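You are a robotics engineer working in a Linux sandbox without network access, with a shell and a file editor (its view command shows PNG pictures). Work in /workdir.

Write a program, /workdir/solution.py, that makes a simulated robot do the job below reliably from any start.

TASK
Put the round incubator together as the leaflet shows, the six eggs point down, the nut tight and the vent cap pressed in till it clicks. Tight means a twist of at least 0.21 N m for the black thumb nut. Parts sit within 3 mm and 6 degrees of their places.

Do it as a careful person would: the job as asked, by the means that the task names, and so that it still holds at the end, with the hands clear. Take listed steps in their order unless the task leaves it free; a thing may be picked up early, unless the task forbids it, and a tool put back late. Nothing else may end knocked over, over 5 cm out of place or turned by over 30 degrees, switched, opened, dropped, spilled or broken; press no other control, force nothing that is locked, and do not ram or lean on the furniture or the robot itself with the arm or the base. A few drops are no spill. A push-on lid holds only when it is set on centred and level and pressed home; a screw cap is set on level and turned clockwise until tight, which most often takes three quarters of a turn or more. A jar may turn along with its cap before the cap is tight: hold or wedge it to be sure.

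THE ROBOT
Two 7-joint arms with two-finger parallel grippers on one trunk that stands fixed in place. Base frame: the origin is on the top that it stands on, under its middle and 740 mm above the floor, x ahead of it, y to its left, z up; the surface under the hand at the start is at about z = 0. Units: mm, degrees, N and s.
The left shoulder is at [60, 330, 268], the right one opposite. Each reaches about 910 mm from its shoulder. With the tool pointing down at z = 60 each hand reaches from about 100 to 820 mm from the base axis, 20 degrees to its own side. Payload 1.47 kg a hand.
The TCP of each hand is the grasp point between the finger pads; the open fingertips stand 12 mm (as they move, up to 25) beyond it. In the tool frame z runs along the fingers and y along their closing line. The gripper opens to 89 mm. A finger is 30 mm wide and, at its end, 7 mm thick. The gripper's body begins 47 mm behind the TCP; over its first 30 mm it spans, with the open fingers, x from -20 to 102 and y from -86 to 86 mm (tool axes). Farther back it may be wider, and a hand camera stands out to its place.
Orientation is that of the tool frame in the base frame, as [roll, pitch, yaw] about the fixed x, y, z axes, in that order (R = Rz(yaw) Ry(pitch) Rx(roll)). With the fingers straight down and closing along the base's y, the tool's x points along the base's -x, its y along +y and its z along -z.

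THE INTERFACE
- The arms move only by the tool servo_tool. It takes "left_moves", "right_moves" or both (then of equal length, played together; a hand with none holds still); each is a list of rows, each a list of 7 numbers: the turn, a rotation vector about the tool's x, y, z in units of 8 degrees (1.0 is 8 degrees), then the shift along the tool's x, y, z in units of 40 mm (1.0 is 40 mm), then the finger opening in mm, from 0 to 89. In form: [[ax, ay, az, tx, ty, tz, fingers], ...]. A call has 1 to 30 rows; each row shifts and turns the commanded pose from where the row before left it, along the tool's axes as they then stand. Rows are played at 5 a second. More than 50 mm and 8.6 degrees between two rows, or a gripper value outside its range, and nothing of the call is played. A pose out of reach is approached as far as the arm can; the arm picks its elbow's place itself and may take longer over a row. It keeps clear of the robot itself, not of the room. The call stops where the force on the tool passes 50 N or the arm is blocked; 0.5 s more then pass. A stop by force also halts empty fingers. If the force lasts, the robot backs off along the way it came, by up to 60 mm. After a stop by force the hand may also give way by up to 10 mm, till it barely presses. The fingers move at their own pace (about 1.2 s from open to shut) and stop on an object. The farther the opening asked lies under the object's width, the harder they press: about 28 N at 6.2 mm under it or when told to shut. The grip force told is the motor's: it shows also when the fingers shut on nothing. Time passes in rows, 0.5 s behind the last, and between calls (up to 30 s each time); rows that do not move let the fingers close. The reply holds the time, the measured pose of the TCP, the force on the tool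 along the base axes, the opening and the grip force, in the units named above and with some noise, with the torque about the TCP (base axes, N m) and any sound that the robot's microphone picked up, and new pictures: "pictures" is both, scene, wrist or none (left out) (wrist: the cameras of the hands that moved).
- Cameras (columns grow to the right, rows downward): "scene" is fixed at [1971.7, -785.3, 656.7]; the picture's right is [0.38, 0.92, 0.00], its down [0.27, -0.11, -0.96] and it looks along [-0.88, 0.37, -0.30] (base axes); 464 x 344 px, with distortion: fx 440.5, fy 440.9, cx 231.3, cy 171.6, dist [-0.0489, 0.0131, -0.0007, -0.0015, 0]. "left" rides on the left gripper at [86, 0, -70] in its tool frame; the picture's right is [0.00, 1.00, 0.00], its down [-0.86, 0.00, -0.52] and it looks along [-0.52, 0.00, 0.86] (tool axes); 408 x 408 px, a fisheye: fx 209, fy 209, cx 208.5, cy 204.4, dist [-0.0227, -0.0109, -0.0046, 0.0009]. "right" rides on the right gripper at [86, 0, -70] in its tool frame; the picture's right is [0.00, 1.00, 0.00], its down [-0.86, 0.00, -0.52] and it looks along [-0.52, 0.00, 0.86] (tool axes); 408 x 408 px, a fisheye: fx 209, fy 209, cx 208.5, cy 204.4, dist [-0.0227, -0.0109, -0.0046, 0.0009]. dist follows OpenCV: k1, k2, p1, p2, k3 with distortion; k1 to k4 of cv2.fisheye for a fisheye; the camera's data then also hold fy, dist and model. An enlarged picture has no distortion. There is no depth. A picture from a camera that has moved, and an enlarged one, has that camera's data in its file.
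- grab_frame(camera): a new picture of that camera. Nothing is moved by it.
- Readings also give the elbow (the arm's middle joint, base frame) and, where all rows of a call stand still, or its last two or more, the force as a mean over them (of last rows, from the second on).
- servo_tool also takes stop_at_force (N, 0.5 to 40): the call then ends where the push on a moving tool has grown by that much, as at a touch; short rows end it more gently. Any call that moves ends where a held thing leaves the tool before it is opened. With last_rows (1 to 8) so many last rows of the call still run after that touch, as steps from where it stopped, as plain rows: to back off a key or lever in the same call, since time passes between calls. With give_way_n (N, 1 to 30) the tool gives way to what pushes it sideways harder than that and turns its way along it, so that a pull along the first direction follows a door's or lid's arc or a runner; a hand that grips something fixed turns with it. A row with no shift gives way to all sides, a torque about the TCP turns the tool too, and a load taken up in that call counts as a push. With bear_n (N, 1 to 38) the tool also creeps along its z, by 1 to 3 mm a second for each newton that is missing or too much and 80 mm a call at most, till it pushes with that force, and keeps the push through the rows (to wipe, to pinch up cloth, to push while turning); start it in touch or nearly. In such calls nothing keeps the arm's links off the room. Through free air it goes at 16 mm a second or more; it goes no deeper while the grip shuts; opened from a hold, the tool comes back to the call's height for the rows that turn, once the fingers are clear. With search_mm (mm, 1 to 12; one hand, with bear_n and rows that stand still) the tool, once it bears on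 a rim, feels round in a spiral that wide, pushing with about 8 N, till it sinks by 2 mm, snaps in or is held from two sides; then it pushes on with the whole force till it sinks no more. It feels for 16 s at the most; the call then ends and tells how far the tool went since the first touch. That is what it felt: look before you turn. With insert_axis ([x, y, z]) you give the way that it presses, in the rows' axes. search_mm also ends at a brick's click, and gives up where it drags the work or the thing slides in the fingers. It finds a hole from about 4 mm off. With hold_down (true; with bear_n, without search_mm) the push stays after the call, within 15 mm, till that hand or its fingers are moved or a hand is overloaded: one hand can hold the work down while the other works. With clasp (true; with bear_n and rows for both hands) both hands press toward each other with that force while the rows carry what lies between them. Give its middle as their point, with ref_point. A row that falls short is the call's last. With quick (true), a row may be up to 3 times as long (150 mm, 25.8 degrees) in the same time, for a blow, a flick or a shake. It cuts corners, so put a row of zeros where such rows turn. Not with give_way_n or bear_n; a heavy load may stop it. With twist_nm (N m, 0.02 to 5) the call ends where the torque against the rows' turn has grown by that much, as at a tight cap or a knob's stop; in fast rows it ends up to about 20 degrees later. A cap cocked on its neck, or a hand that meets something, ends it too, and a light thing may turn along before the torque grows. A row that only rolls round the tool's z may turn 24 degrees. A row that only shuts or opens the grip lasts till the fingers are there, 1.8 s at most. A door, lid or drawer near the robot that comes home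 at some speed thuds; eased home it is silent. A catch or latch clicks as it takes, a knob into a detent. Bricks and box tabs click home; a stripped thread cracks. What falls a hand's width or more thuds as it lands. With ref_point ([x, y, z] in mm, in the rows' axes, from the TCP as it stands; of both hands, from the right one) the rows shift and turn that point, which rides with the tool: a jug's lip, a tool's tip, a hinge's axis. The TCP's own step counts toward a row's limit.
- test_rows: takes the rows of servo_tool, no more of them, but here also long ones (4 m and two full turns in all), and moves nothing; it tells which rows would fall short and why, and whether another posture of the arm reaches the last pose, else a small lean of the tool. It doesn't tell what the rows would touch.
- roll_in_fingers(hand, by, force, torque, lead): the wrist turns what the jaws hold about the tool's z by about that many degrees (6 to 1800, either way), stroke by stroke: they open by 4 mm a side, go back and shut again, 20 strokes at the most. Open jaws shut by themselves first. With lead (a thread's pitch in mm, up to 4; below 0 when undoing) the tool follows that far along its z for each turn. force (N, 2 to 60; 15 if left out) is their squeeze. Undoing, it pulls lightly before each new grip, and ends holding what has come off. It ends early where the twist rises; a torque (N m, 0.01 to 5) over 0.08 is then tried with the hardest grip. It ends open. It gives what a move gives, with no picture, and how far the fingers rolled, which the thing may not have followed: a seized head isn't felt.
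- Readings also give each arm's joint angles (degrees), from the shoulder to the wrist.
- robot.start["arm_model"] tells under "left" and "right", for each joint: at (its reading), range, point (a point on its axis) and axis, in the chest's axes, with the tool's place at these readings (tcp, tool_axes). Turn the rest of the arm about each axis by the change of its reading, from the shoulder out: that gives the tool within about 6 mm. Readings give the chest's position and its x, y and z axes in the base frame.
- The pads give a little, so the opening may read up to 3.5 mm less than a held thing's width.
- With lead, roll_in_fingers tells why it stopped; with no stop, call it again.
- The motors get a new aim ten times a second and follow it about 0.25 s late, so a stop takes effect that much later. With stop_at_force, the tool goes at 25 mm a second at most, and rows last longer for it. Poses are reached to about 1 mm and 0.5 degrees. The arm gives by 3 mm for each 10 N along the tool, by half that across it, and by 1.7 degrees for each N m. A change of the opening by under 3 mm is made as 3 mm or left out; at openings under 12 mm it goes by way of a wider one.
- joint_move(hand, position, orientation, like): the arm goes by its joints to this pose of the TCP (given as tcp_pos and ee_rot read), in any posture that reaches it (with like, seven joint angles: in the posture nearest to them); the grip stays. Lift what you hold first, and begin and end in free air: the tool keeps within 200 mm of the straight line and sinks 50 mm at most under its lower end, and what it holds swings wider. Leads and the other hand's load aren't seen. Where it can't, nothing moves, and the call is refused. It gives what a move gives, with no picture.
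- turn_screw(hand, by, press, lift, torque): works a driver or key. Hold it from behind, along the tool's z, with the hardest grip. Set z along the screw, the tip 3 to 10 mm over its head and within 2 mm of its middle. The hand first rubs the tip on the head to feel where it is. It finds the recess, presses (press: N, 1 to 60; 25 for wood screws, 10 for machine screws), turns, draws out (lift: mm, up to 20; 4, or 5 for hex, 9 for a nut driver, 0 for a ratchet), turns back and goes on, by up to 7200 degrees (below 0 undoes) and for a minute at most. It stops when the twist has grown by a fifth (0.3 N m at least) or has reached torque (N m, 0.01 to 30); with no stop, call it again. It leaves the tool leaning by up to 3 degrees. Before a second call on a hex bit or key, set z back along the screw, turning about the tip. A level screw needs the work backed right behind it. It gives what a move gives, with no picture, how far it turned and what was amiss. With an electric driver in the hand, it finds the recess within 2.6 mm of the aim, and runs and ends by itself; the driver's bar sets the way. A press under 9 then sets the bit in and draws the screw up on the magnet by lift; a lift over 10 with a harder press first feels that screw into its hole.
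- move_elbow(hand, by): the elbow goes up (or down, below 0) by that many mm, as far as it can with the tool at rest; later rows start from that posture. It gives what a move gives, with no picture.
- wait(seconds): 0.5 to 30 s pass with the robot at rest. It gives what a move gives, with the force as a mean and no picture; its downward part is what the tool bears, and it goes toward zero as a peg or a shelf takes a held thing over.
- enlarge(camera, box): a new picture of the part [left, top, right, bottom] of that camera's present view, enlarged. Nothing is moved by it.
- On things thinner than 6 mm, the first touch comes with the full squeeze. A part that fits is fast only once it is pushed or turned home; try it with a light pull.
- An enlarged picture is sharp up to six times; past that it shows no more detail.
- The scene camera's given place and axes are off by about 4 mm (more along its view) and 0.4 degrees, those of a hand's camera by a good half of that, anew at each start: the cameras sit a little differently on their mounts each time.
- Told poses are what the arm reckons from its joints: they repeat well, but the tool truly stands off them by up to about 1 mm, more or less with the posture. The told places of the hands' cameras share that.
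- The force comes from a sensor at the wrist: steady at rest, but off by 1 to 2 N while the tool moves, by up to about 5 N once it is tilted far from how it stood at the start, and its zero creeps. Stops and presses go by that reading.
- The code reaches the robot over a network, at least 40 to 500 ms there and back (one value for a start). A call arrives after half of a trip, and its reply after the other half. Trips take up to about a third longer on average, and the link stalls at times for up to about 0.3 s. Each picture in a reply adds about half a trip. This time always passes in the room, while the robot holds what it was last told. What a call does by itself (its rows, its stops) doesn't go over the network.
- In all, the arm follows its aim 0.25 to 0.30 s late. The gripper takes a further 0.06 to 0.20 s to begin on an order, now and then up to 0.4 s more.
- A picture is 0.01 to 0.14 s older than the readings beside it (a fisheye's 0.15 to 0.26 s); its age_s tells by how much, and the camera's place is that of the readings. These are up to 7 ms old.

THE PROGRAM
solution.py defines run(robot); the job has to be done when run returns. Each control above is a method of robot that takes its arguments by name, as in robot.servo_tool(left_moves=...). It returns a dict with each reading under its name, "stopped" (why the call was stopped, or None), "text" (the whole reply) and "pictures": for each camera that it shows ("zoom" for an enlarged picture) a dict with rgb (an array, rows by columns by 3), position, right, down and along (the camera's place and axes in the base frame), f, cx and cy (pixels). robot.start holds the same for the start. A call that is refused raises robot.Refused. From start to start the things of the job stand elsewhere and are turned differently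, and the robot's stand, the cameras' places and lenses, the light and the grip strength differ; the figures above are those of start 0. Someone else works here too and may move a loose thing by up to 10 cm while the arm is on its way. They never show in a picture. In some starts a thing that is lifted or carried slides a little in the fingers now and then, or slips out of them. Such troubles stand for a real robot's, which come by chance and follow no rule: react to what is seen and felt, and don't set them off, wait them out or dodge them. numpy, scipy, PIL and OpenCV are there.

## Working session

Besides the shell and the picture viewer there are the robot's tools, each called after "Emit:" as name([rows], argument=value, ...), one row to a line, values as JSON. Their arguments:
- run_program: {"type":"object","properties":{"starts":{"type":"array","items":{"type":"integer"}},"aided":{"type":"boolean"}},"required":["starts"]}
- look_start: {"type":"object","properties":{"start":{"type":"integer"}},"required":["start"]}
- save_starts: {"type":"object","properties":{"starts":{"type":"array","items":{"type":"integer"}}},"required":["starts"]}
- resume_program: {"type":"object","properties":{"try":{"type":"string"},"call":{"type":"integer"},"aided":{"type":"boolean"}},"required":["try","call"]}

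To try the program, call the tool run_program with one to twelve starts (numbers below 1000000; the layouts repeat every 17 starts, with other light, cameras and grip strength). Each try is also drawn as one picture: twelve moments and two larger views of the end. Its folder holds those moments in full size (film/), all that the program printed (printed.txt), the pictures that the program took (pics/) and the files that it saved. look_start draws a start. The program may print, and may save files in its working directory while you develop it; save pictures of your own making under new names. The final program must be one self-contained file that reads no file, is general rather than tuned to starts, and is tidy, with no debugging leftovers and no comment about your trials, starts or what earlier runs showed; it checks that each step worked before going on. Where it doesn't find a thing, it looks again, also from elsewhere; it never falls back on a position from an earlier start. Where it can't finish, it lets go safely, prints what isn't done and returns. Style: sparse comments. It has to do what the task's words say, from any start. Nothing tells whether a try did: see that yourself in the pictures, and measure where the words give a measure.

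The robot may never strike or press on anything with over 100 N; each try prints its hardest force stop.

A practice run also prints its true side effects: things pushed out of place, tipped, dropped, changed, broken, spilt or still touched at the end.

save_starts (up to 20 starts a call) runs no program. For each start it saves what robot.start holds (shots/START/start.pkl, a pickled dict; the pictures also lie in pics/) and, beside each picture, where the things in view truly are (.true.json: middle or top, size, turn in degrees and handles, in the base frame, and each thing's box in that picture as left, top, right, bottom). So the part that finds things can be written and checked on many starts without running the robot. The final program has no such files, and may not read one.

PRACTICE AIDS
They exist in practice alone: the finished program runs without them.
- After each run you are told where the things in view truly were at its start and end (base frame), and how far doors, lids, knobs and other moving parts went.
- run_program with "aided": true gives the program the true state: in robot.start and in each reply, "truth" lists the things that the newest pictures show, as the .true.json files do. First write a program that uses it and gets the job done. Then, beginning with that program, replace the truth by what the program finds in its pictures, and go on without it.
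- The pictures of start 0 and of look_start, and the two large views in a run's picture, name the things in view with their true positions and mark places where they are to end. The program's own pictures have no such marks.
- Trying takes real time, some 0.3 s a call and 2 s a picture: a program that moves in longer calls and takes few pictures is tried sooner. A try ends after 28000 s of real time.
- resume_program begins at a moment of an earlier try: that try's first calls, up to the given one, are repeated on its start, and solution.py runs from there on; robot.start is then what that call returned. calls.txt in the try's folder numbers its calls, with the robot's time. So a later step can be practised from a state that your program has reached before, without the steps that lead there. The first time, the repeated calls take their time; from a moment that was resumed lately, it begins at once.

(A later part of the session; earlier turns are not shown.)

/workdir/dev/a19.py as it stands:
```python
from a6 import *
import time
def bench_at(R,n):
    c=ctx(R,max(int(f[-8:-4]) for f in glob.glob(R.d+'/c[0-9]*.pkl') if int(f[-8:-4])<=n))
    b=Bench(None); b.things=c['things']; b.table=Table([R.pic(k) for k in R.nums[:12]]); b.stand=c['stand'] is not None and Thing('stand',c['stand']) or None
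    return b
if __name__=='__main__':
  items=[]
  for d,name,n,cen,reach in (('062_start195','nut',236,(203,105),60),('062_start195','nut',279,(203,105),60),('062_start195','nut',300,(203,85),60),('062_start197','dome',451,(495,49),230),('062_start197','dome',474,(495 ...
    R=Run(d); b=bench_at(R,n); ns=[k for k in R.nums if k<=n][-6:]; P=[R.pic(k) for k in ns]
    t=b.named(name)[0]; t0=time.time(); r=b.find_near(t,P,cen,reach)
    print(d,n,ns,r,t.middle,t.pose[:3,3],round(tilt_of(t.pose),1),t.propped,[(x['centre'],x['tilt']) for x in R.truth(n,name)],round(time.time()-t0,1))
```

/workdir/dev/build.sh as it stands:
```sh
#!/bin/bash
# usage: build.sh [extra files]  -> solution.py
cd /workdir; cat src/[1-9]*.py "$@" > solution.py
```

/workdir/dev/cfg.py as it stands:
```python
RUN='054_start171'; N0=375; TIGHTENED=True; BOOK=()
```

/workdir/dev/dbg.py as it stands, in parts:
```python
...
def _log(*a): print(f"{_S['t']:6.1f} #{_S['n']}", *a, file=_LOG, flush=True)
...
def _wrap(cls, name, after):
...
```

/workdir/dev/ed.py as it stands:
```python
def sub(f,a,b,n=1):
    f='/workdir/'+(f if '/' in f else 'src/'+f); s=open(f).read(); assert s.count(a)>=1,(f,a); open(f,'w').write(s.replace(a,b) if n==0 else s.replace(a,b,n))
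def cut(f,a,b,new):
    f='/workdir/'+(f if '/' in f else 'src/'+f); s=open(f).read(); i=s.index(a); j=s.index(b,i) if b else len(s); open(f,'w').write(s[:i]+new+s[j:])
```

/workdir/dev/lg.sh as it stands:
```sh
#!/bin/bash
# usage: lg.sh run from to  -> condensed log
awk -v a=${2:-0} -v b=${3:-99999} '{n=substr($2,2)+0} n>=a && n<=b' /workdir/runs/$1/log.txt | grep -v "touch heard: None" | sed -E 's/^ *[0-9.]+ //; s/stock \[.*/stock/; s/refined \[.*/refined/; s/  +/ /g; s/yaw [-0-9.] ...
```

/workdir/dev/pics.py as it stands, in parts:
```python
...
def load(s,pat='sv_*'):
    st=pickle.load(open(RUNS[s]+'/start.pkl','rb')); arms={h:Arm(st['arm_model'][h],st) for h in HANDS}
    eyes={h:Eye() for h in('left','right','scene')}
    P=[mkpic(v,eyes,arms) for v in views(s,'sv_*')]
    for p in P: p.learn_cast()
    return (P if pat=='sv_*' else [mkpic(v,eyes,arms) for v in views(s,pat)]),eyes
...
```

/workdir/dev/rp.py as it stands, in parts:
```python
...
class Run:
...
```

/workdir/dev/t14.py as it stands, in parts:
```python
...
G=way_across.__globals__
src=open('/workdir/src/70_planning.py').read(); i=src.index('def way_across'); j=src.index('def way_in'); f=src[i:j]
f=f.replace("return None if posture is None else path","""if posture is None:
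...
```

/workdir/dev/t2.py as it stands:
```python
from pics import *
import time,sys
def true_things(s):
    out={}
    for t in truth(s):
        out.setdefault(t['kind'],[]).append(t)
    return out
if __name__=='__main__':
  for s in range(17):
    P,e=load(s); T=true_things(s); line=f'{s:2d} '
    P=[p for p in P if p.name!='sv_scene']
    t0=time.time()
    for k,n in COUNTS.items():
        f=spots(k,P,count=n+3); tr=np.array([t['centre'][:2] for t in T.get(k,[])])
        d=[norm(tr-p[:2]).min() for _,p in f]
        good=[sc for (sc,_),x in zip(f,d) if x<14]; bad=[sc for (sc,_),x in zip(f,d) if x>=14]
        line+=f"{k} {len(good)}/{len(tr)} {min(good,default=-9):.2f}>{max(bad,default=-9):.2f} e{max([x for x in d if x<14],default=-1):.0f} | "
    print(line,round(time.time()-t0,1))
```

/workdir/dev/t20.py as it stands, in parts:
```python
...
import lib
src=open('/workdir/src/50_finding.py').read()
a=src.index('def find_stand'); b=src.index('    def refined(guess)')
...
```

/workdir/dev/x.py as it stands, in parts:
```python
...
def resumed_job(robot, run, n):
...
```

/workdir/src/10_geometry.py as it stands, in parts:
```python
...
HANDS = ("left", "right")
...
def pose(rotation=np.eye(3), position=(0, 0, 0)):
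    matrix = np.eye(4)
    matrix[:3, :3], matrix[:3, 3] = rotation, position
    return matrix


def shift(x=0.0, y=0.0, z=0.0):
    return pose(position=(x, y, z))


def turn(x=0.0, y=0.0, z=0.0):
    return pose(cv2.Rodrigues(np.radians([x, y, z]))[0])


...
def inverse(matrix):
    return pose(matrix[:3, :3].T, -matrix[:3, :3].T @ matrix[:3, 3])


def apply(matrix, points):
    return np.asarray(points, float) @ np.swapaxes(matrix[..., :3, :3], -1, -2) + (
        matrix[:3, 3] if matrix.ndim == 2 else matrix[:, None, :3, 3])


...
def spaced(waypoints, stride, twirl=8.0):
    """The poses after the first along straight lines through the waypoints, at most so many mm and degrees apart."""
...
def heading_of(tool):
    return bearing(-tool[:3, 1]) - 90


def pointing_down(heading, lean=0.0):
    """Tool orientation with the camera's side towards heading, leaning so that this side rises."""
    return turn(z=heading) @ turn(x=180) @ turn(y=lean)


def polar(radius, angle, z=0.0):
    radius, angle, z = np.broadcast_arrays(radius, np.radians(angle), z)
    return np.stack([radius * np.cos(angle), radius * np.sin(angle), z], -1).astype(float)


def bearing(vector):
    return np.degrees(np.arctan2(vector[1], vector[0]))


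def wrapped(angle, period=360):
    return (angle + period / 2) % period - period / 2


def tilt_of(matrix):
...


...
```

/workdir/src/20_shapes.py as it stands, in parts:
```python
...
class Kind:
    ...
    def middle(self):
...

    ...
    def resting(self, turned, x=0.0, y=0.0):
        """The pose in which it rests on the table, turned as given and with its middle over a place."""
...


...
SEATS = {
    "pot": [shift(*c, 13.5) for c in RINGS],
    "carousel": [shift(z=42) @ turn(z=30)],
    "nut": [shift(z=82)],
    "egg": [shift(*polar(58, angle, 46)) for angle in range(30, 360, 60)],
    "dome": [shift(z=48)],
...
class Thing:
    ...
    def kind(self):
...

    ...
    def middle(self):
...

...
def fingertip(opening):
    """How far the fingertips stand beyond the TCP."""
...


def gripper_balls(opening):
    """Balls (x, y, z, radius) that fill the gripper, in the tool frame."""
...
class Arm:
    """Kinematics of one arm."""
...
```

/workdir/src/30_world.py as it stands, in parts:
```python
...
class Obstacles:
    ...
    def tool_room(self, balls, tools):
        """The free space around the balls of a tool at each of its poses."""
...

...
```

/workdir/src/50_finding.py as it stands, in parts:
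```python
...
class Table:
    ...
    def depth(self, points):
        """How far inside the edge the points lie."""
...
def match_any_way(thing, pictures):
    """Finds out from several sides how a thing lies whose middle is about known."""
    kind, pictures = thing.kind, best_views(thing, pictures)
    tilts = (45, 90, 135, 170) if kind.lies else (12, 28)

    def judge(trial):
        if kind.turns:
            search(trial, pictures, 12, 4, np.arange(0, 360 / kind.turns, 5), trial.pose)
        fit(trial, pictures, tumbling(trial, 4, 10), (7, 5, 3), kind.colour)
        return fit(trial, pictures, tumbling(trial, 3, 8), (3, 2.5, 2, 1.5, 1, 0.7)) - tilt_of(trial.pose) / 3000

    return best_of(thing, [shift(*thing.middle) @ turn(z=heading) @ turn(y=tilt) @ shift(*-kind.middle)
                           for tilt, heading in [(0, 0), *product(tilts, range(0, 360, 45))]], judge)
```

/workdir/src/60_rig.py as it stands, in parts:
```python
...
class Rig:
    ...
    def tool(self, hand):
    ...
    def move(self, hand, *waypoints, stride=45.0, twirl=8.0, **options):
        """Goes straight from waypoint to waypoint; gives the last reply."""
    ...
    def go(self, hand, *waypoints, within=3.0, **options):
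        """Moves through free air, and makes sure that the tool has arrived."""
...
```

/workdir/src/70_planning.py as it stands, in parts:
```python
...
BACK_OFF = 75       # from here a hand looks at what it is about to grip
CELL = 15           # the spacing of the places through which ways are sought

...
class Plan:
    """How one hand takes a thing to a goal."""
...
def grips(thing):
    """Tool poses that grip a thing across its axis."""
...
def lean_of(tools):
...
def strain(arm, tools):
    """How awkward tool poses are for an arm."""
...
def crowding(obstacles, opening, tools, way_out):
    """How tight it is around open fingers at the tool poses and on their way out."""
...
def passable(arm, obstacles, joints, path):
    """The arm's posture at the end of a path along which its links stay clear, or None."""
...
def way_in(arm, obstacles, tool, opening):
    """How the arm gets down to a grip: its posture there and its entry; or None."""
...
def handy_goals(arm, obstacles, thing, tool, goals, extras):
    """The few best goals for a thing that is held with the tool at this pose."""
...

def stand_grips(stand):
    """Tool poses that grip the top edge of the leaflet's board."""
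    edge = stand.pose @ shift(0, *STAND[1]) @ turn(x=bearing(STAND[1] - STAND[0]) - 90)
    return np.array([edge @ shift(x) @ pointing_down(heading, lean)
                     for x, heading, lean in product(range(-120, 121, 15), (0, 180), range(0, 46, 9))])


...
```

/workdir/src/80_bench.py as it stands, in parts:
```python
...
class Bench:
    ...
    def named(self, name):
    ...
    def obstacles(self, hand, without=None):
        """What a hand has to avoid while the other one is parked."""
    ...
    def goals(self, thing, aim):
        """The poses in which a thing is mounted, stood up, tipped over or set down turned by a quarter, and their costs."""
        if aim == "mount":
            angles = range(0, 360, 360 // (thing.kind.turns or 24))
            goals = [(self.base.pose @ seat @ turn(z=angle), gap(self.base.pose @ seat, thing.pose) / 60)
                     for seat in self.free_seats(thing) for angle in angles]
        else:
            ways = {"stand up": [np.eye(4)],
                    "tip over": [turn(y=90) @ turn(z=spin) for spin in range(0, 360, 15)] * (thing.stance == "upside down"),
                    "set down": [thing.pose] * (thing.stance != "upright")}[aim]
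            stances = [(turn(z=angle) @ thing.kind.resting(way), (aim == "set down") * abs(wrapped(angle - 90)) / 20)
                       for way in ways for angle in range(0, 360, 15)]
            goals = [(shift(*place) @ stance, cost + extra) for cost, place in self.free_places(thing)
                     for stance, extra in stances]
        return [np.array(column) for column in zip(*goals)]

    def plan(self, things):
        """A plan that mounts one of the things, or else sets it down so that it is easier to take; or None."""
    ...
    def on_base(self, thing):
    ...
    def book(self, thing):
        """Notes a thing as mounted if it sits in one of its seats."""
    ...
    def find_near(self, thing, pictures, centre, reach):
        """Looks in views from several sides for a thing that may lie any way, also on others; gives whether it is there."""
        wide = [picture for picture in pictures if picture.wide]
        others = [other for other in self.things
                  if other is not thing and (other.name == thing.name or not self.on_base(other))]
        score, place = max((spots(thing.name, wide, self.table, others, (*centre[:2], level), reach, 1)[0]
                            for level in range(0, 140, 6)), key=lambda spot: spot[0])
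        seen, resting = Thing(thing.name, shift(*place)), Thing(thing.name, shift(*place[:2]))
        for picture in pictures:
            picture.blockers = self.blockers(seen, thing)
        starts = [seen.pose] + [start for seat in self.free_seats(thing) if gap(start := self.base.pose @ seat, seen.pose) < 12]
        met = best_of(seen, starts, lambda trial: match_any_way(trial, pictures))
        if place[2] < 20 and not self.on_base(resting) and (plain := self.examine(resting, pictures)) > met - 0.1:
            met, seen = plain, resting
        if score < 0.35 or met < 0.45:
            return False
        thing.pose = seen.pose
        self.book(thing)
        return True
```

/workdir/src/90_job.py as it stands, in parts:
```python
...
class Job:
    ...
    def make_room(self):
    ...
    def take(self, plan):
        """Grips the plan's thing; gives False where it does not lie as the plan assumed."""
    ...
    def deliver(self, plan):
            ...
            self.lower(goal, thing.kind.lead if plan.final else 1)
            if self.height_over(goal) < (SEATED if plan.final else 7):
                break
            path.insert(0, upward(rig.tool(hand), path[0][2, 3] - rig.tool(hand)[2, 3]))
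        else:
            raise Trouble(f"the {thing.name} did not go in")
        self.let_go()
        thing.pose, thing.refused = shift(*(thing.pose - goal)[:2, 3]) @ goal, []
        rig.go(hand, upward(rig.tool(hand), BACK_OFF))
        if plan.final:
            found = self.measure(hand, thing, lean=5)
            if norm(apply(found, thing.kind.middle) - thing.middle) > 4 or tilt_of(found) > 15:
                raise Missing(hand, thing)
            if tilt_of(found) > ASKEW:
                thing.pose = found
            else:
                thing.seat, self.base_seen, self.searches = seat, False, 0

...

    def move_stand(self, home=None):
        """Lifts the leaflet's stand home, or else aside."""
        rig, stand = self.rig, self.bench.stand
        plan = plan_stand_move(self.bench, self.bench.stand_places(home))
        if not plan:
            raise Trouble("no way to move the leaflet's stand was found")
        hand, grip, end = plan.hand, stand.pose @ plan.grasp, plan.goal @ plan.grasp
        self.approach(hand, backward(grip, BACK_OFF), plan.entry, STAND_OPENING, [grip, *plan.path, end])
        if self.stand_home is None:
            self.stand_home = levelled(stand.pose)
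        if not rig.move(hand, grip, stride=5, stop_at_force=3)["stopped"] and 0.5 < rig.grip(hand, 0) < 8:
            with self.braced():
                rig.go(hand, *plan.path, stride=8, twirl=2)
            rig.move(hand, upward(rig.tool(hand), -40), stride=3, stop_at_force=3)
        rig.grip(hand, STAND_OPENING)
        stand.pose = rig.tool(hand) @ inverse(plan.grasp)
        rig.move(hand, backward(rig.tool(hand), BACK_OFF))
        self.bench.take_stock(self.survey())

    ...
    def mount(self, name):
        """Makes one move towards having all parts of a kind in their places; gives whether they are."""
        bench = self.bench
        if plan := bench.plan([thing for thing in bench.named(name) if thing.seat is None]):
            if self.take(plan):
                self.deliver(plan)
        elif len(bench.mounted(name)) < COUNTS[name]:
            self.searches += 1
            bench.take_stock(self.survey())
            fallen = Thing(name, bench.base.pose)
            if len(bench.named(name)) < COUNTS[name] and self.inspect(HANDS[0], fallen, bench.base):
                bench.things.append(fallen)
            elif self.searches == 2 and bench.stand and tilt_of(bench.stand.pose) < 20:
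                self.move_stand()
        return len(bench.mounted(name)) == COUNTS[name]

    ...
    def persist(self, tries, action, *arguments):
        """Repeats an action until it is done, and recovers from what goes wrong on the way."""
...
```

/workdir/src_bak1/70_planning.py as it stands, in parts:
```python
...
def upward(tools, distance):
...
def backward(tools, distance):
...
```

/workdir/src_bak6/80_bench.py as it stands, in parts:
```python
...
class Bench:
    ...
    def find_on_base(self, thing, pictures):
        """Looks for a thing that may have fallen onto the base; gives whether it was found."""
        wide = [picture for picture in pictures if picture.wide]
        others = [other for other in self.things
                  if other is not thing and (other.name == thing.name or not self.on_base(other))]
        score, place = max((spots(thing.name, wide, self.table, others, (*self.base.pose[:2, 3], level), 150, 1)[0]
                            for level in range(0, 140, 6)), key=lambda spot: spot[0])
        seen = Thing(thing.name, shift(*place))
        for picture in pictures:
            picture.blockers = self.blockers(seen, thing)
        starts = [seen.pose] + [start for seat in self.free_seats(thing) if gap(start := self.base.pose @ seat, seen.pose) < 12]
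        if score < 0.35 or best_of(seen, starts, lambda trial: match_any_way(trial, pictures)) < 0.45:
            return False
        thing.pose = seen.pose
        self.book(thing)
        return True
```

```bash
cd /workdir; cp -r src src_bak7; dev/lg.sh 063_start308 520 720 | cut -c1-200 | head -80; cat dev/t32.py
```

```text
#521 examine 1 nut 0.86 [618.3 111.4 0. ] tilt 0.0 moved [-1.67 -1.15 0. ]
#524 measure nut [0.83 0.83] [618.4 111.5 0. ] tilt 0.0 moved [0.16 0.17 0. ]
#525 take True 30.8 16.1
#525 DROP nut at [568.18 103.87 94. ] base [478.88 43.64]
#526 !! mount dropped the nut on purpose
#543 any_way nut 0.42 from [ 382.28 -106.96 93. ] middle [ 378.74 -108.59 90.65] [ 379. -103.4 83.3] tilt 35.6 
#543 find_near nut 150.6 False [537.6 73.8 90.5] tilt 0.1 propped
#544 glimpse nut False [537.6 73.8 90.5] tilt 0.1 
#582 stock
#582 find_again nut [537.6 73.8 90.5] tilt 0.1 
#582 PLAN nut left [681.7 221. 0. ] tilt 0.0 lean 0 heading -15 -> [478.9 43.6 82. ] tilt 0.0 final
#587 examine 1 nut 0.75 [681.9 221.5 18. ] tilt 180.0 moved [ 0.24 0.5 18. ]
#599 examine 4 nut 0.76 [681.8 221.6 18. ] tilt 180.0 moved [-0.15 0.11 0. ]
#599 book nut False
#599 take False 88.3 0.1
#599 PLAN nut left [681.8 221.6 18. ] tilt 180.0 lean 0 heading -15 -> [680. 220. 18.] tilt 180.0 relay
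#602 examine 5 nut 0.75 [681.9 221.5 18. ] tilt 180.0 moved [ 0.12 -0.03 0. ]
#605 measure nut [0.8 0.8] [681.7 221.4 18. ] tilt 180.0 moved [-0.14 -0.12 0. ]
#606 truth black thumb nut [682.0, 221.0, 9.0] tilt 180 
#606 take True 30.4 16.5
#607 truth black thumb nut [680.0, 220.0, 38.0] tilt 180 
#608 hold [0.96] [-1.58 0.74 -0. -0. -0.28 0. ] width 30.4
#610 truth black thumb nut [680.0, 222.0, 14.0] tilt 179 
#614 lower [ 0.7 -0.31 -0.1 ] [0.5 0. 0.7]
#616 PLAN nut left [680.7 219.7 18. ] tilt 180.0 lean 0 heading -15 -> [680. 220. 18.] tilt 180.0 relay
#619 examine 1 nut 0.76 [680.5 219.3 18. ] tilt 180.0 moved [-0.19 -0.38 0. ]
#631 examine 4 nut 0.76 [680.2 219.7 18. ] tilt 180.0 moved [-0.32 0.37 0. ]
#631 book nut False
#631 take False 88.8 0.0
#631 PLAN nut left [680.2 219.7 18. ] tilt 180.0 lean 0 heading -15 -> [680. 220. 18.] tilt 180.0 relay
#634 examine 5 nut 0.76 [680.3 219.6 18. ] tilt 180.0 moved [ 0.09 -0.05 0. ]
#637 measure nut [0.85 0.85] [680.3 219.5 18. ] tilt 180.0 moved [ 0.07 -0.17 0. ]
#638 truth black thumb nut [680.0, 219.0, 9.0] tilt 180 
#638 take True 30.0 16.2
#640 hold [0.94] [-0.63 0.06 0. -0. -0.46 0. ] width 30.0
#646 lower [0.69 0.05 0.18] [1. 0. 0.7]
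#648 PLAN nut left [680.7 220.1 18. ] tilt 180.0 lean 0 heading -15 -> [680. 220. 18.] tilt 180.0 relay
#651 examine 1 nut 0.76 [680.3 218.6 18. ] tilt 180.0 moved [-0.38 -1.4 0. ]
#663 examine 4 nut 0.76 [680.3 219. 18. ] tilt 180.0 moved [-0. 0.37 0. ]
#663 book nut False
#663 take False 88.8 0.2
#663 PLAN nut left [680.3 219. 18. ] tilt 180.0 lean 0 heading -15 -> [680. 220. 18.] tilt 180.0 relay
#666 examine 5 nut 0.76 [680.4 218.9 18. ] tilt 180.0 moved [ 0.09 -0.1 0. ]
#669 measure nut [0.85 0.85] [680.5 218.7 18. ] tilt 180.0 moved [ 0.11 -0.26 0. ]
#670 take True 30.0 16.1
#672 hold [0.96] [-1.5 -0.12 -0. -0. -0.39 -0. ] width 30.0
#678 lower [-0.18 0.83 0. ] [ 0.6 -0.6 0.7]
#680 PLAN nut left [679.8 220.8 18. ] tilt 180.0 lean 0 heading -15 -> [680. 220. 18.] tilt 180.0 relay
#683 examine 1 nut 0.76 [680.1 220.6 18. ] tilt 180.0 moved [ 0.26 -0.26 0. ]
#695 examine 4 nut 0.76 [680. 221. 18.] tilt 180.0 moved [-0.1 0.39 0. ]
#695 book nut False
#695 take False 88.8 0.0
#695 PLAN nut left [680. 221. 18.] tilt 180.0 lean 0 heading -15 -> [680. 220. 18.] tilt 180.0 relay
#698 examine 5 nut 0.76 [680. 220.9 18. ] tilt 180.0 moved [ 0.07 -0.09 0. ]
#701 measure nut [0.82 0.82] [680.2 220.8 18. ] tilt 180.0 moved [ 0.2 -0.05 0. ]
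#702 take True 30.0 16.7
#704 hold [0.96] [-1.46 0.07 0. -0. -0.48 -0. ] width 30.0
#710 lower [-0.16 0.16 0.19] [ 0.4 -0.6 0.7]
#712 PLAN nut left [679.8 220.2 18. ] tilt 180.0 lean 0 heading -15 -> [680. 220. 18.] tilt 180.0 relay
#715 examine 1 nut 0.76 [679.9 219.3 18. ] tilt 180.0 moved [ 0.07 -0.83 0. ]
# find_near regression
from a19 import *
import os,lib
def cases_b(pats):
    for pat in pats:
        for d in sorted(glob.glob('/workdir/runs/'+pat)):
            R=None
            for f in sorted(glob.glob(d+'/b[0-9]*.pkl')):
                c=pickle.load(open(f,'rb'))
                if 'centre' not in c: continue
                if R is None: R=Run(d); table=Table([R.pic(k) for k in R.nums[:12]])
                yield R,table,int(f[-8:-4]),c
def inside(t,P):
    v=[]
    for p in P:
        m=apply(t.pose,marks_of(t,p)[:,:3]); px=p.project(np.vstack([t.middle+(m-t.middle)*k for k in(.5,.8)])); w=p.sample(p.clear,px)
        v.append(((p.sample(p.share(t.kind.colour),px)*w).sum()/max(w.sum(),1)))
    return np.array(v)
if __name__=='__main__':
  names=sys.argv[1].split(',')
  for R,table,n,c in cases_b(sys.argv[2:]):
    if c['name'] not in names: continue
    b=Bench(None); b.things=[Thing(*x) for x in c['things']]; b.table=table
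    P=[R.pic(k) for k in [k for k in R.nums if k<=n][-c['views']:]]
    t=[x for x in b.named(c['name']) if np.allclose(x.pose,c['pose']) and x.seat is None]; t=t[0] if t else Thing(c['name'],c['pose'])
    reach=45 if c['reach']<=60 else 125+t.kind.extent
    T=[x for k in [k for k in R.nums if k<=n][-c['views']:] for x in R.truth(k) if x['name']==NAMES[t.name] and not any(norm(o.middle-x['centre'])<12 for o in b.named(t.name) if o is not t)]
    T=[x for x in T if norm(np.subtract(x['centre'][:2],c['centre'][:2]))<reach+25]
    t0=time.time(); r=b.find_near(t,P,c['centre'],reach); dt=time.time()-t0
    h={'pot':12.5,'egg':27.2,'carousel':17,'nut':9,'dome':47.5,'cap':13}[t.name]
    err=min([norm(apply(t.pose,(0,0,h))-x['centre']) for x in T],default=99)
    print(os.path.basename(R.d),n,t.name,round(reach),r,t.middle.round(),round(tilt_of(t.pose)),'true',T and (T[-1]['centre'],T[-1]['tilt']),'OK' if (r and err<7) or (not r and not T) else 'MISS' if not r else 'FALSE',inside(t,P) if r else '',round(dt),flush=True)
```

```bash
cd /workdir/dev; cat a6.py | head -50; cat lib.py | head -60; cat t8.py | head -30
```

```text
from rp import *
items=[]
def cpic(R,c):
    p=R.pic(c['n']); p.eye=Eye(c['mount'],p.eye.casts); t=min([x for x in c['things'] if x.name==c['name']],key=lambda x:norm(x.pose[:3,3]-c['pose'][:3,3]))
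    b=Bench(None); b.things=c['things']; t.pose=c['pose']; p.blockers=b.blockers(t); return p,t
if __name__=='__main__':
  for d,ns in (('020_start0',(101,139,192,200,215,224,246,283,311,320,430,437)),):
    R=Run(d)
    for n in ns:
        if n==101: p=R.pic(102); t=Thing('base',shift(369.2,-61.8)@turn(z=-90.3)); c=dict(name='base',why='cal')
        else: c=ctx(R,n); c['n']=n; p,t=cpic(R,c)
        m=fit(t,[p],freedoms(2,2,1,yaw=1),(3,2,1.5,1,.7))
        items.append((p,[t],f"{d[-1]} {n} {c['name']} {m:.2f}"))
  sheet(items,4,500)
import glob as _g
for _f in sorted(_g.glob('/workdir/src/[1-9]*.py')): exec(compile(open(_f).read(),_f,'exec'))
np.set_printoptions(precision=2,suppress=True,linewidth=200)
from pics import *
import time,sys
from t2 import true_things
class FakeRig:
    def __init__(s,st): s.arms={h:Arm(st['arm_model'][h],st) for h in HANDS}
def bench_of(s):
    P,e=load(s); T=true_things(s); st=pickle.load(open(RUNS[s]+'/start.pkl','rb'))
    P=[p for p in P if p.name!='sv_scene' and p.name[-1] not in '01']
    b=Bench(FakeRig(st)); b.table=Table(P); b.stand=find_stand(P,b.table)
    for k,L in T.items():
        for t in L:
            if k=='leaflet': continue
            c=np.array(t['centre'],float)
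            if k=='base': p=shift(*(c[:2]-polar(8,t['yaw']-90)[:2]))@turn(z=t['yaw']-90)
            elif t['tilt']>5: p=shift(*c)@turn(z={1:135,12:60}.get(s,0))@turn(y=t['tilt'])@shift(z=-27.5)
            else: p=shift(*c[:2],max(0,t['foot_top_z'][0]))@turn(z=t['yaw'])
            b.things.append(Thing(k,p))
    return b
if __name__=='__main__':
  for s in map(int,sys.argv[1:]):
    b=bench_of(s); line=f'{s}: '; t0=time.time()
    for k in SEATS:
        n=0
        while (loose:=[t for t in b.named(k) if t.seat is None]) and n<12:
            n+=1; t1=time.time()
            p=b.plan(loose)
            if not p:
                line+=f'[FAIL {k} {[t.pose[:2,3].round() for t in loose]} {time.time()-t1:.0f}s] '
                for t in loose: b.things.remove(t)
                break
```

```bash
cd /workdir/dev; cat rp.py; cat > a30.py <<'EOF'
from a19 import *
class FakeRig:
    def __init__(s,st): s.arms={h:Arm(st['arm_model'][h],st) for h in HANDS}
def planning_bench(d,n):
    R=Run(d); b=bench_at(R,n); b.rig=FakeRig(pickle.load(open(R.d+'/start.pkl','rb'))); return b
if __name__=='__main__':
    b=planning_bench('063_start308',602); t=b.named('nut')[0]; print(t.pose[:3,3],t.stance)
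    goals,ex=b.goals(t,'tip over'); tools=grips(t); arm=b.rig.arms['left']; ob=b.obstacles('left',t)
    cr=crowding(b.obstacles('left'),t.kind.opening,tools,backward)
    for lean in sorted(set(np.round(lean_of(tools)*np.sign(tools[:,2,0]+1e-9)))):
        idx=[i for i in range(len(tools)) if abs(lean_of(tools[i])*np.sign(tools[i,2,0]+1e-9)-lean)<1]
        ok=[i for i in idx if np.isfinite(cr[i]) and np.isfinite(strain(arm,tools[i:i+1])[0])]
        hg=[len(handy_goals(arm,ob,t,tools[i],goals,ex)) for i in ok]
        print(lean,len(idx),len(ok),hg)
        if ok:
            ends=goals@inverse(t.pose)@tools[ok[0]]; e=[x for x in ends if lean_of(x)<70 and abs(x[2,1])<.2]
            if e: print('   ends',len(e),lean_of(e[0]),e[0][2,0],ob.tool_room(gripper_balls(t.kind.release),np.array(e)).max())
EOF
python a30.py
```

```text
"""replay helpers for runs with dbg logging"""
from pics import *
import re,sys
class Run:
    def __init__(s,d):
        s.d=d if d.startswith('/') else '/workdir/runs/'+d
        s.start=pickle.load(open(s.d+'/start.pkl','rb')); s.arms={h:Arm(s.start['arm_model'][h],s.start) for h in HANDS}
        s.eyes={h:Eye() for h in('left','right','scene')}; s.log=open(s.d+'/log.txt').read()
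        for h,m in re.findall(r'calibrate (\w+) \[[^\]]*\] \[([^\]]*)\]',s.log): s.eyes[h].mount=np.array(m.split(),float)
        s.nums=sorted(int(f[-8:-4]) for f in glob.glob(s.d+'/p[0-9]*.pkl'))
        for n in s.nums[:12]:
            p=s.pic(n)
            if p.wide: p.learn_cast()
    def raw(s,n): return pickle.load(open(f'{s.d}/p{n:04d}.pkl','rb'))
    def pic(s,n):
        v=s.raw(n); st=v['state']; h=v['hand']
        if v.get('dist') is not None: return mkpic(v,s.eyes,s.arms)
        p=Picture(v,s.eyes[h],tool_of(st,h)); p.name=v['name']; p.hide_gripper(tool_of(st,h),st[h+'_gripper_width']); return p
    def truth(s,n,name=None): return [t for t in s.raw(n)['state'].get('truth',[]) if name is None or name in t['name']]
def ctx(R,n):
    c=pickle.load(open(f'{R.d}/c{n:04d}.pkl','rb')); c['things']=[Thing(a,b,s) for a,b,s in c['things']]; return c
def cases(R):
    out=[]
    for f in sorted(glob.glob(R.d+'/c[0-9]*.pkl')):
        n=int(f[-8:-4]); c=ctx(R,n); c['n']=n; out.append(c)
    return out
NAMES={v:k for k,v in SHORT.items()}
def true_thing(R,n,name,near):
    L=[t for t in R.truth(n) if t['name']==NAMES[name]]
    if not L: return None
    t=min(L,key=lambda t:norm(np.array(t['centre'])-near[:3,3])); c=np.array(t['centre'],float)
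    h={'pot':12.5,'egg':27.2,'carousel':17,'nut':9,'dome':47.5,'cap':13,'base':46}[name]
    if name=='base': return Thing(name,shift(*(c[:2]-polar(8,t['yaw']-90)[:2]))@turn(z=t['yaw']-90)),t
    return Thing(name,shift(*c)@turn(z=t['yaw'])@shift(z=-h)),t
def sheet(items,cols=4,size=480,out='/tmp/a.png'):
    ims=[]
    for p,things,label in items:
        im=overlay(p,things); cv2.putText(im,label,(8,30),0,1.0,(0,255,0),2); ims.append(im)
    grid(ims,cols,size,out)
[681.77 221.57  18.  ] upside down
-42.0 24 13 [0, 0, 0, 0, 0, 0, 0, 0, 0, 0, 0, 0, 0]
   ends 336 48.0 0.7431448254773942 -4.104219410267962
-36.0 24 14 [0, 0, 0, 0, 0, 0, 0, 0, 0, 0, 0, 0, 0, 0]
   ends 336 54.0 0.8090169943749475 -4.163842912099927
-24.0 24 19 [0, 0, 0, 0, 0, 0, 0, 0, 0, 0, 0, 0, 0, 0, 0, 0, 0, 0, 0]
   ends 336 66.0 0.9135454576426009 -3.53690127604181
-12.0 24 22 [0, 0, 0, 0, 0, 0, 0, 0, 0, 0, 0, 0, 0, 0, 0, 0, 0, 0, 0, 0, 0, 0]
0.0 24 22 [0, 0, 0, 0, 0, 0, 0, 0, 0, 0, 0, 0, 0, 0, 0, 0, 0, 0, 0, 0, 0, 0]
12.0 24 22 [0, 0, 0, 0, 0, 0, 0, 0, 0, 0, 0, 0, 0, 0, 0, 0, 0, 0, 0, 0, 0, 0]
24.0 24 21 [0, 0, 0, 0, 0, 0, 0, 0, 0, 0, 0, 0, 0, 0, 0, 0, 0, 0, 0, 0, 0]
   ends 336 66.0 -0.9135454576426009 -53.8558742485589
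36.0 24 16 [0, 0, 0, 0, 0, 0, 0, 0, 0, 0, 0, 0, 0, 0, 0, 0]
   ends 336 54.0 -0.8090169943749475 -29.797290570632736
45.0 24 15 [0, 0, 0, 0, 0, 0, 0, 0, 0, 0, 0, 0, 0, 0, 0]
   ends 336 45.00000000000001 -0.7071067811865476 -10.826571370249464
53.0 24 14 [0, 0, 0, 0, 0, 0, 0, 0, 0, 0, 0, 0, 0, 0]
   ends 336 37.000000000000014 -0.6018150231520484 -3.2711805458595897
60.0 24 12 [0, 0, 0, 0, 0, 0, 0, 0, 0, 0, 0, 0]
   ends 336 30.000000000000004 -0.5000000000000001 -2.2397930475638894
```

```bash
cd /workdir; python - <<'EOF'
import sys; sys.path.insert(0,'dev')
from ed import *
sub('80_bench.py','''            stances = [(turn(z=angle) @ thing.kind.resting(way), (aim == "set down") * abs(wrapped(angle - 90)) / 20)
                       for way in ways for angle in range(0, 360, 15)]
''','''            lift = (aim == "tip over") * max(0, 21 - thing.kind.radius)     # the fingers reach below a small part
            stances = [(shift(z=lift) @ turn(z=angle) @ thing.kind.resting(way),
                        (aim == "set down") * abs(wrapped(angle - 90)) / 20) for way in ways for angle in range(0, 360, 15)]
''')
sub('90_job.py','''        rig.go(hand, upward(rig.tool(hand), BACK_OFF))
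        if plan.final:
            found''','''        rig.go(hand, upward(rig.tool(hand), BACK_OFF))
        if not plan.final:
            thing.pose = thing.kind.resting(thing.pose, *thing.middle[:2])
        else:
            found''')
sub('80_bench.py','''        seen, resting = Thing(thing.name, shift(*place)), Thing(thing.name, shift(*place[:2]))
''','''        seen = Thing(thing.name, shift(*place))
''')
sub('80_bench.py','''        if place[2] < 20 and not''','''        resting = Thing(thing.name, shift(*place[:2]) @ turn(z=bearing(seen.pose[:, 0])))
        if place[2] < 20 and not''')
sub('50_finding.py','if kind.lies else (12, 28)','if kind.lies else (12, 26, 40)')
sub('70_planning.py','''def stand_grips(stand):''','''def plan_push(bench, thing):
    """The handiest way for shut fingers to push a thing along the table to where there is more room; or None."""
    radius, balls, choices = thing.kind.radius, gripper_balls(0), []
    stances = np.array([shift(z=7) @ pointing_down(heading, lean) @ shift(z=-fingertip(0) - abs(lean) / 4)
                        for heading, lean in product(range(0, 360, 90), (0, 20, -20))])
    for (hand, arm), angle in product(bench.rig.arms.items(), range(0, 360, 15)):
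        track = thing.middle + polar((15, 40, PUSH), angle)
        room = bench.obstacles(hand, thing).room(np.c_[track, np.full(3, radius)], table=False)
        if room.min() > -1 and bench.table.depth(track[-1]) > 120:
            starts = shift(*thing.middle[:2]) @ turn(z=angle) @ shift(-radius - 24) @ stances
            costs = (strain(arm, starts) + lean_of(starts) / 3 + crowding(bench.obstacles(hand), 0, starts, backward)
                     - min(room[-1], 50))
            choices += [(cost, hand, start, angle) for cost, start in zip(costs, starts) if np.isfinite(cost)]
    for _, hand, start, angle in sorted(choices, key=lambda choice: choice[0])[:40]:
        arm, obstacles = bench.rig.arms[hand], bench.obstacles(hand, thing)
        path = spaced([start, shift(*polar(PUSH + 12, angle)) @ start], 15)
        approach = obstacles.tool_room(balls, path).min() > 1 and way_in(arm, obstacles, start, 0)
        if approach and passable(arm, obstacles, approach[0], path) is not None:
            return Plan(thing, hand, inverse(thing.pose) @ start, approach[1], path, shift(*polar(PUSH, angle)) @ thing.pose, False)
    return None


def stand_grips(stand):''')
sub('70_planning.py','''CELL = 15 ''','''PUSH = 70           # how far a thing is pushed if the fingers cannot get around it
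CELL = 15 ''')
sub('90_job.py','''    def move_stand(self, home=None):''','''    def push(self, plan):
        """Pushes a thing clear of what it lies against."""
        rig, thing, hand = self.rig, plan.thing, plan.hand
        start = thing.pose @ plan.grasp
        self.approach(hand, backward(start, BACK_OFF), plan.entry, 0, [start, *plan.path])
        self.missed[thing] = hand
        if not rig.move(hand, start, stride=5, stop_at_force=4)["stopped"]:
            rig.move(hand, plan.path[-1], stride=5, stop_at_force=6)
            thing.pose = plan.goal
        rig.move(hand, backward(rig.tool(hand), BACK_OFF))

    def move_stand(self, home=None):''')
sub('90_job.py','''        bench = self.bench
        if plan := bench.plan([thing for thing in bench.named(name) if thing.seat is None]):
            if self.take(plan):
                self.deliver(plan)
''','''        bench = self.bench
        loose = [thing for thing in bench.named(name) if thing.seat is None]
        toppled = [thing for thing in loose if thing.stance != "upright" and not thing.propped]
        if plan := bench.plan(loose):
            if self.take(plan):
                self.deliver(plan)
        elif plan := toppled and plan_push(bench, toppled[0]):
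            self.push(plan)
''')
EOF
cd dev; python a30.py; dev=1; cd ..; dev/lg.sh 063_start319 120 240 | cut -c1-200; dev/lg.sh 063_start310 930 1200 | grep -E "no plan|examine|DROP" | cut -c1-200
```

```text
[681.77 221.57  18.  ] upside down
-42.0 24 13 [4, 4, 4, 4, 4, 4, 4, 4, 4, 4, 4, 4, 4]
   ends 336 48.0 0.7431448254773942 1.5957805897320831
-36.0 24 14 [4, 4, 4, 4, 4, 4, 4, 4, 4, 4, 4, 4, 4, 4]
   ends 336 54.0 0.8090169943749475 1.5361570879001185
-24.0 24 19 [4, 4, 4, 4, 4, 4, 4, 4, 4, 4, 4, 4, 4, 4, 4, 4, 4, 4, 4]
   ends 336 66.0 0.9135454576426009 2.1630987239582353
-12.0 24 22 [0, 0, 0, 0, 0, 0, 0, 0, 0, 0, 0, 0, 0, 0, 0, 0, 0, 0, 0, 0, 0, 0]
0.0 24 22 [0, 0, 0, 0, 0, 0, 0, 0, 0, 0, 0, 0, 0, 0, 0, 0, 0, 0, 0, 0, 0, 0]
12.0 24 22 [0, 0, 0, 0, 0, 0, 0, 0, 0, 0, 0, 0, 0, 0, 0, 0, 0, 0, 0, 0, 0, 0]
24.0 24 21 [0, 0, 0, 0, 0, 0, 0, 0, 0, 0, 0, 0, 0, 0, 0, 0, 0, 0, 0, 0, 0]
   ends 336 66.0 -0.9135454576426009 -48.15587424855885
36.0 24 16 [0, 0, 0, 0, 0, 0, 0, 0, 0, 0, 0, 0, 0, 0, 0, 0]
   ends 336 54.0 -0.8090169943749475 -24.09729057063269
45.0 24 15 [0, 0, 0, 0, 0, 0, 0, 0, 0, 0, 0, 0, 0, 0, 0]
   ends 336 45.00000000000001 -0.7071067811865476 -5.126571370249419
53.0 24 14 [4, 4, 4, 4, 4, 4, 4, 4, 4, 4, 4, 4, 4, 4]
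   ends 336 37.000000000000014 -0.6018150231520484 2.4288194541404557
60.0 24 12 [4, 4, 4, 4, 4, 4, 4, 4, 4, 4, 4, 4]
   ends 336 30.000000000000004 -0.5000000000000001 3.460206952436156
#124 any_way pot 0.77 from [403.17 -74.32 24.5 ] middle [404.83 -71.11 17.79] [415. -78.4 17.8] tilt 90.1 
#124 examine 6 pot 0.65 [395.3 -62.7 21.1] tilt 89.5 moved [-7.82 11.6 21.07]
#124 book pot False
#124 find_near pot 156 True [415. -78.4 17.8] tilt 90.1 
#138 any_way pot 0.78 from [404.83 -71.11 24.5 ] middle [405.92 -70.38 21.18] [395.7 -63.2 21.2] tilt 89.9 
#138 examine 6 pot 0.69 [395.6 -63.2 21.1] tilt 89.9 moved [-9.18 7.92 21.08]
#138 book pot False
#138 find_near pot 60 True [395.6 -63.2 21.1] tilt 89.9 
#138 find_again pot [395.6 -63.2 21.1] tilt 89.9 
#138 PLAN pot left [723.7 249.6 0. ] tilt 0.0 lean 12 heading 0 -> [533.3 5.6 13.5] tilt 0.0 final
#144 examine 1 pot 0.96 [723.9 251.8 0. ] tilt 0.0 moved [0.25 2.25 0. ]
#147 measure pot [0.95 0.95] [723.8 251.8 -0. ] tilt 0.0 moved [-0.15 -0.02 -0. ]
#148 take True 40.7 16.3
#148 DROP pot at [577.43 51.13 91.39] base [487.17 29.68]
#149 truth water pot [589.0, 119.0, 13.0] tilt 0 
#149 !! mount dropped the pot on purpose
#166 any_way pot 0.58 from [591.17 123.68 18.5 ] middle [589.06 119.77 13.95] [588.8 119.3 26.4] tilt 177.6 
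#166 examine 6 pot 0.42 [586.3 116. 0. ] tilt 0.0 moved [-4.89 -7.69 0. ]
#166 book pot False
#166 find_near pot 156 True [588.8 119.3 26.4] tilt 177.6 
#180 any_way pot 0.68 from [587.06 119.77 18.5 ] middle [588.52 119.5 12.03] [588.5 119.5 -0.5] tilt 0.2 
#180 examine 6 pot 0.81 [588.6 119.6 0. ] tilt 0.0 moved [ 1.56 -0.18 0. ]
#180 book pot False
#180 find_near pot 60 True [588.6 119.6 0. ] tilt 0.0 
#180 find_again pot [588.6 119.6 0. ] tilt 0.0 
#180 PLAN pot left [588.6 119.6 0. ] tilt 0.0 lean 0 heading 15 -> [533.3 5.6 13.5] tilt 0.0 final
#183 examine 4 pot 0.93 [588.8 119.5 0. ] tilt 0.0 moved [ 0.17 -0.06 0. ]
#186 measure pot [0.95 0.95] [588.6 119.3 -0. ] tilt 0.0 moved [-0.23 -0.25 -0. ]
#187 take True 41.6 21.4
#188 truth water pot [534.0, 5.0, 74.0] tilt 0 
#189 hold [0.96] [-0.21 0.67 0. -0. -0.06 0. ] width 41.6
#190 measure base [0.59 0.62] [486.3 29.9 0. ] tilt 0.0 moved [-0.83 0.22 0. ]
#192 truth water pot [533.0, 6.0, 38.0] tilt 0 
#196 truth water pot [534.0, 6.0, 27.0] tilt 0 
#196 lower [0.08 0.1 0.6 ] [ 0.2 0.1 -0.1]
#199 measure pot [0.96 0.96] [532.6 5.7 13.5] tilt 0.4 moved [ 0.13 -0.19 0. ]
#199 PLAN pot right [861.1 -8.1 0. ] tilt 0.0 lean 53 heading 15 -> [ 640. -100. 0.] tilt 0.0 relay
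#205 examine 1 pot 0.96 [865.6 -8.8 0. ] tilt 0.0 moved [ 4.5 -0.75 0. ]
#208 measure pot [0.95 0.95] [865.4 -8.7 0. ] tilt 0.0 moved [-0.2 0.14 0. ]
#209 take True 41.2 16.3
#210 truth water pot [638.0, -101.0, 39.0] tilt 1 
#211 hold [0.94] [ 0.13 -0.45 0.17 0. -0.06 0. ] width 41.2
#213 truth water pot [639.0, -101.0, 17.0] tilt 0 
#216 truth water pot [639.0, -99.0, 13.0] tilt 0 
#216 lower [0.55 1.29 0.23] [ 0.2 -0.2 0.9]
#218 PLAN pot right [640.6 -98.7 0. ] tilt 0.0 lean 0 heading 15 -> [442.4 2. 13.5] tilt 0.0 final
#223 examine 1 pot 0.97 [640.2 -99.1 0. ] tilt 0.0 moved [-0.4 -0.34 0. ]
#226 measure pot [0.97 0.97] [640.3 -99.1 -0. ] tilt 0.0 moved [ 0.16 -0.04 -0. ]
#227 take True 41.2 17.1
#228 truth water pot [442.0, 2.0, 71.0] tilt 1 
#229 hold [0.96] [ 0.23 -0.11 -0. 0. -0. 0. ] width 41.2
#230 measure base [0.43 0.9 ] [488.7 30. 0. ] tilt 0.0 moved [2.4 0.08 0. ]
#232 truth water pot [444.0, 2.0, 38.0] tilt 1 
#236 truth water pot [444.0, 2.0, 27.0] tilt 0 
#236 lower [0.46 0.23 0.81] [ 0.5 -0.1 -0.2]
#239 measure pot [0.96 0.96] [444.9 2.3 13.5] tilt 0.3 moved [-0.37 -0.13 0. ]
#239 !! no plan [('pot', array([405.9 , -70.35, 21.09]))]
#930 DROP cap at [489.75 45.76 175.54] base [430.51 45.2 ]
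#992 examine 1 cap 0.87 [ 739.5 -194.1 26. ] tilt 180.0 moved [ 1.84 -4.98 26. ]
#1004 examine 4 cap 0.85 [ 739.6 -194. 26. ] tilt 180.0 moved [0.02 0.03 0. ]
#1009 examine 5 cap 0.84 [ 739.6 -194.1 26. ] tilt 180.0 moved [ 0.06 -0.04 0. ]
#1028 examine 1 cap 0.81 [639.4 -65.1 20.1] tilt 90.1 moved [5.48 3.02 0.06]
#1045 examine 4 cap 0.74 [639.2 -65.5 20. ] tilt 89.8 moved [-0.21 -0.42 -0.09]
#1050 examine 5 cap 0.75 [639.2 -65.4 20. ] tilt 89.9 moved [0.01 0.06 0.01]
#1067 examine 1 cap 0.96 [639.3 -60.6 0. ] tilt 0.0 moved [-0.98 -0.61 0. ]
#1071 DROP cap at [431.08 45.62 179.04] base [430.51 45.2 ]
#1133 examine 1 cap 0.41 [ 123.3 -245.5 20.5] tilt 91.1 moved [20.65 -2.45 20.51]
#1138 examine 1 cap 0.6 [ 119.4 -243.5 19.9] tilt 89.1 moved [ 6.43 -5.03 19.89]
#1140 !! no plan [('cap', array([ 107.62, -237.94, 20.09]))]
#1182 examine 1 cap 0.51 [ 121.6 -247.1 20.4] tilt 90.9 moved [15.74 -2.4 20.44]
#1182 examine 1 cap 0.51 [ 121.6 -247.1 20.4] tilt 90.9 moved [0. 0. 0.]
#1182 !! no plan [('cap', array([ 108.86, -244.35, 20.23]))]
```

```bash
cd /workdir/dev; cat > a31.py <<'EOF'
from a30 import *
b=planning_bench('063_start308',602); t=b.named('nut')[0]; t0=time.time(); p=b.plan([t]); print(p.hand,lean_of(t.pose@p.grasp),p.goal[:3,3],tilt_of(p.goal),lean_of(p.goal@p.grasp),time.time()-t0)
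t.pose=t.kind.resting(p.goal,*apply(p.goal,t.kind.middle)[:2]); p=b.plan([t]); print(p.hand,lean_of(t.pose@p.grasp),p.goal[:3,3],tilt_of(p.goal),lean_of(p.goal@p.grasp),time.time()-t0)
for d,n,name in (('063_start319',239,'pot'),('063_start310',1140,'cap')):
    b=planning_bench(d,n); t=[x for x in b.named(name) if x.stance!='upright'][0]; print(t.middle,t.propped)
    for k in range(3):
        t0=time.time(); p=b.plan([t]); print('plan',bool(p),round(time.time()-t0,1))
        if p: break
        t0=time.time(); p=plan_push(b,t)
        if not p: print('no push'); break
        s=t.pose@p.grasp; print(p.hand,s[:3,3],lean_of(s),heading_of(s),'->',apply(p.goal,t.kind.middle),round(time.time()-t0,1)); t.pose=p.goal
EOF
python a31.py; grep -n "" ../runs/063_start319/calls.txt | sed -n 236,242p | cut -c1-150;  grep -n "" ../runs/063_start308/calls.txt | sed -n 596,602p | cut -c1-150
```

```text
left 52.99999999999999 [677.67 211.31  21.  ] 90.0 37.000000000000014 0.6935563087463379
left 29.999999999999993 [478.88  43.64  82.  ] 0.0 59.99999999999999 2.105442762374878
[405.9  -70.35  21.09] False
plan False 0.1
right [383.36 -31.3   31.26] 0.0 30.000000000000014 -> [ 440.9  -130.97   21.09] 0.2
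plan True 2.2
236:236 442.2 s servo_tool
237:237 443.5 s servo_tool
238:238 445.0 s servo_tool
239:239 445.3 s enlarge
240:240 448.2 s servo_tool
241:241 450.9 s joint_move
242:242 452.6 s joint_move
596:596 1064.4 s test_rows
597:597 1068.2 s servo_tool
598:598 1068.4 s grab_frame
599:599 1068.8 s enlarge
600:600 1073.6 s test_rows
601:601 1077.4 s servo_tool
602:602 1077.6 s enlargeTraceback (most recent call last):
  File "/workdir/dev/a31.py", line 5, in <module>
    b=planning_bench(d,n); t=[x for x in b.named(name) if x.stance!='upright'][0]; print(t.middle,t.propped)
                             ~~~~~~~~~~~~~~~~~~~~~~~~~~~~~~~~~~~~~~~~~~~~~~~~~^^^
IndexError: list index out of range
```

```bash
cd /workdir/dev; cat > a31.py <<'EOF'
from a30 import *
for d,n,name in (('063_start310',1140,'cap'),):
  for ang in (0,45,90,135,170):
    b=planning_bench(d,n); t=b.named(name)[0]; t.pose=t.kind.resting(turn(z=ang)@turn(y=90),108,-240); print(ang,t.middle,t.propped)
    for k in range(4):
        t0=time.time(); p=b.plan([t]); print('  plan',bool(p),round(time.time()-t0,1))
        if p: break
        t0=time.time(); p=plan_push(b,t)
        if not p: print('  no push'); break
        s=t.pose@p.grasp; print('  ',p.hand,s[:3,3],lean_of(s),heading_of(s),'->',apply(p.goal,t.kind.middle),round(time.time()-t0,1)); t.pose=p.goal
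EOF
python a31.py; cd ..; echo "RUN='063_start319'; N0=239; TIGHTENED=False; BOOK=('pot',)" > dev/cfg.py; cat > dev/e24.py <<'EOF'

def run(robot):
    job=resumed_job(robot,RUN,N0); b=job.bench
    for name in SEATS:
        for t in b.named(name):
            if t.seat is None and b.on_base(t) and name in BOOK: b.book(t)
    print(job.persist(8,job.mount,WHAT)); job.make_room()
EOF
echo "WHAT='pot'" >> dev/cfg.py; cat >> dev/dbg.py <<'EOF'
_pp = plan_push
def plan_push(b, t):
    p = _pp(b, t); _log('PUSH', t.name, t.middle, p and (p.hand, apply(p.goal, t.kind.middle))); return p
_wrap(Job, 'push', lambda *a: 0)
EOF
dev/build.sh dev/x.py dev/cfg.py dev/e24.py dev/dbg.py; python -c "import solution"; rm -f log.txt
```

```text
0 [ 108.   -240.     20.05] False
  plan True 3.8
45 [ 108.   -240.     20.05] False
  plan True 56.1
90 [ 108.   -240.     20.05] False
  plan True 15.6
135 [ 108.   -240.     20.05] False
  plan False 1.3
  no push
170 [ 108.   -240.     20.05] False
  plan False 0.1
  no push
```

Emit:
resume_program(try="063_start319", call=239, aided=true)

```text
start 319: the program ran to its end; ended at 712 s after 140 calls; force stops 0; side effects: ri pot0 is still touched; picture: runs/064_start319/film.png
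truly, at the start (base frame, mm): round incubator base middle [488.0, 37.0, 46.0], turned -178.0 degrees; water pot middle [590.0, -132.0, 13.0], turned 56.0 degrees; water pot middle [725.0, 252.0, 13.0], turned 106.0 degrees; water pot middle [864.0, -9.0, 13.0], turned 85.0 degrees; egg carousel middle [730.0, 61.0, 17.0], turned -172.0 degrees; hatching egg middle [589.0, 260.0, 27.0], turned 60.0 degrees; hatching egg middle [258.0, 73.0, 31.0], turned -178.0 degrees; hatching egg middle [110.0, 105.0, 27.0], turned 54.0 degrees; hatching egg middle [304.0, 232.0, 27.0], turned 57.0 degrees; hatching egg middle [432.0, 262.0, 27.0], turned 56.0 degrees; hatching egg middle [274.0, 321.0, 27.0], turned 1.0 degrees; clear dome middle [257.0, -82.0, 48.0], turned 176.0 degrees; black thumb nut middle [745.0, -102.0, 9.0], turned 85.0 degrees; vent cap middle [859.0, 219.0, 13.0], turned -20.0 degrees; leaflet middle [505.0, -313.0, 133.0], turned 179.0 degrees; hatching egg holder middle [257.0, 106.0, 13.0], turned -178.0 degrees
truly, at the end (base frame, mm): round incubator base middle [488.0, 37.0, 46.0], turned -178.0 degrees; water pot middle [365.0, -384.0, 379.0], turned 179.0 degrees; water pot middle [534.0, 6.0, 27.0], turned -65.0 degrees; water pot middle [444.0, 2.0, 27.0], turned 105.0 degrees; egg carousel middle [730.0, 61.0, 17.0], turned -172.0 degrees; hatching egg middle [589.0, 260.0, 27.0], turned 60.0 degrees; hatching egg middle [258.0, 73.0, 31.0], turned -178.0 degrees; hatching egg middle [110.0, 105.0, 27.0], turned 54.0 degrees; hatching egg middle [304.0, 232.0, 27.0], turned 57.0 degrees; hatching egg middle [432.0, 262.0, 27.0], turned 56.0 degrees; hatching egg middle [274.0, 321.0, 27.0], turned 1.0 degrees; clear dome middle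 [257.0, -82.0, 48.0], turned 176.0 degrees; black thumb nut middle [745.0, -102.0, 9.0], turned 85.0 degrees; vent cap middle [859.0, 219.0, 13.0], turned -20.0 degrees; leaflet middle [505.0, -313.0, 133.0], turned 179.0 degrees
the pot does not sit in the fingers as it should
False
```

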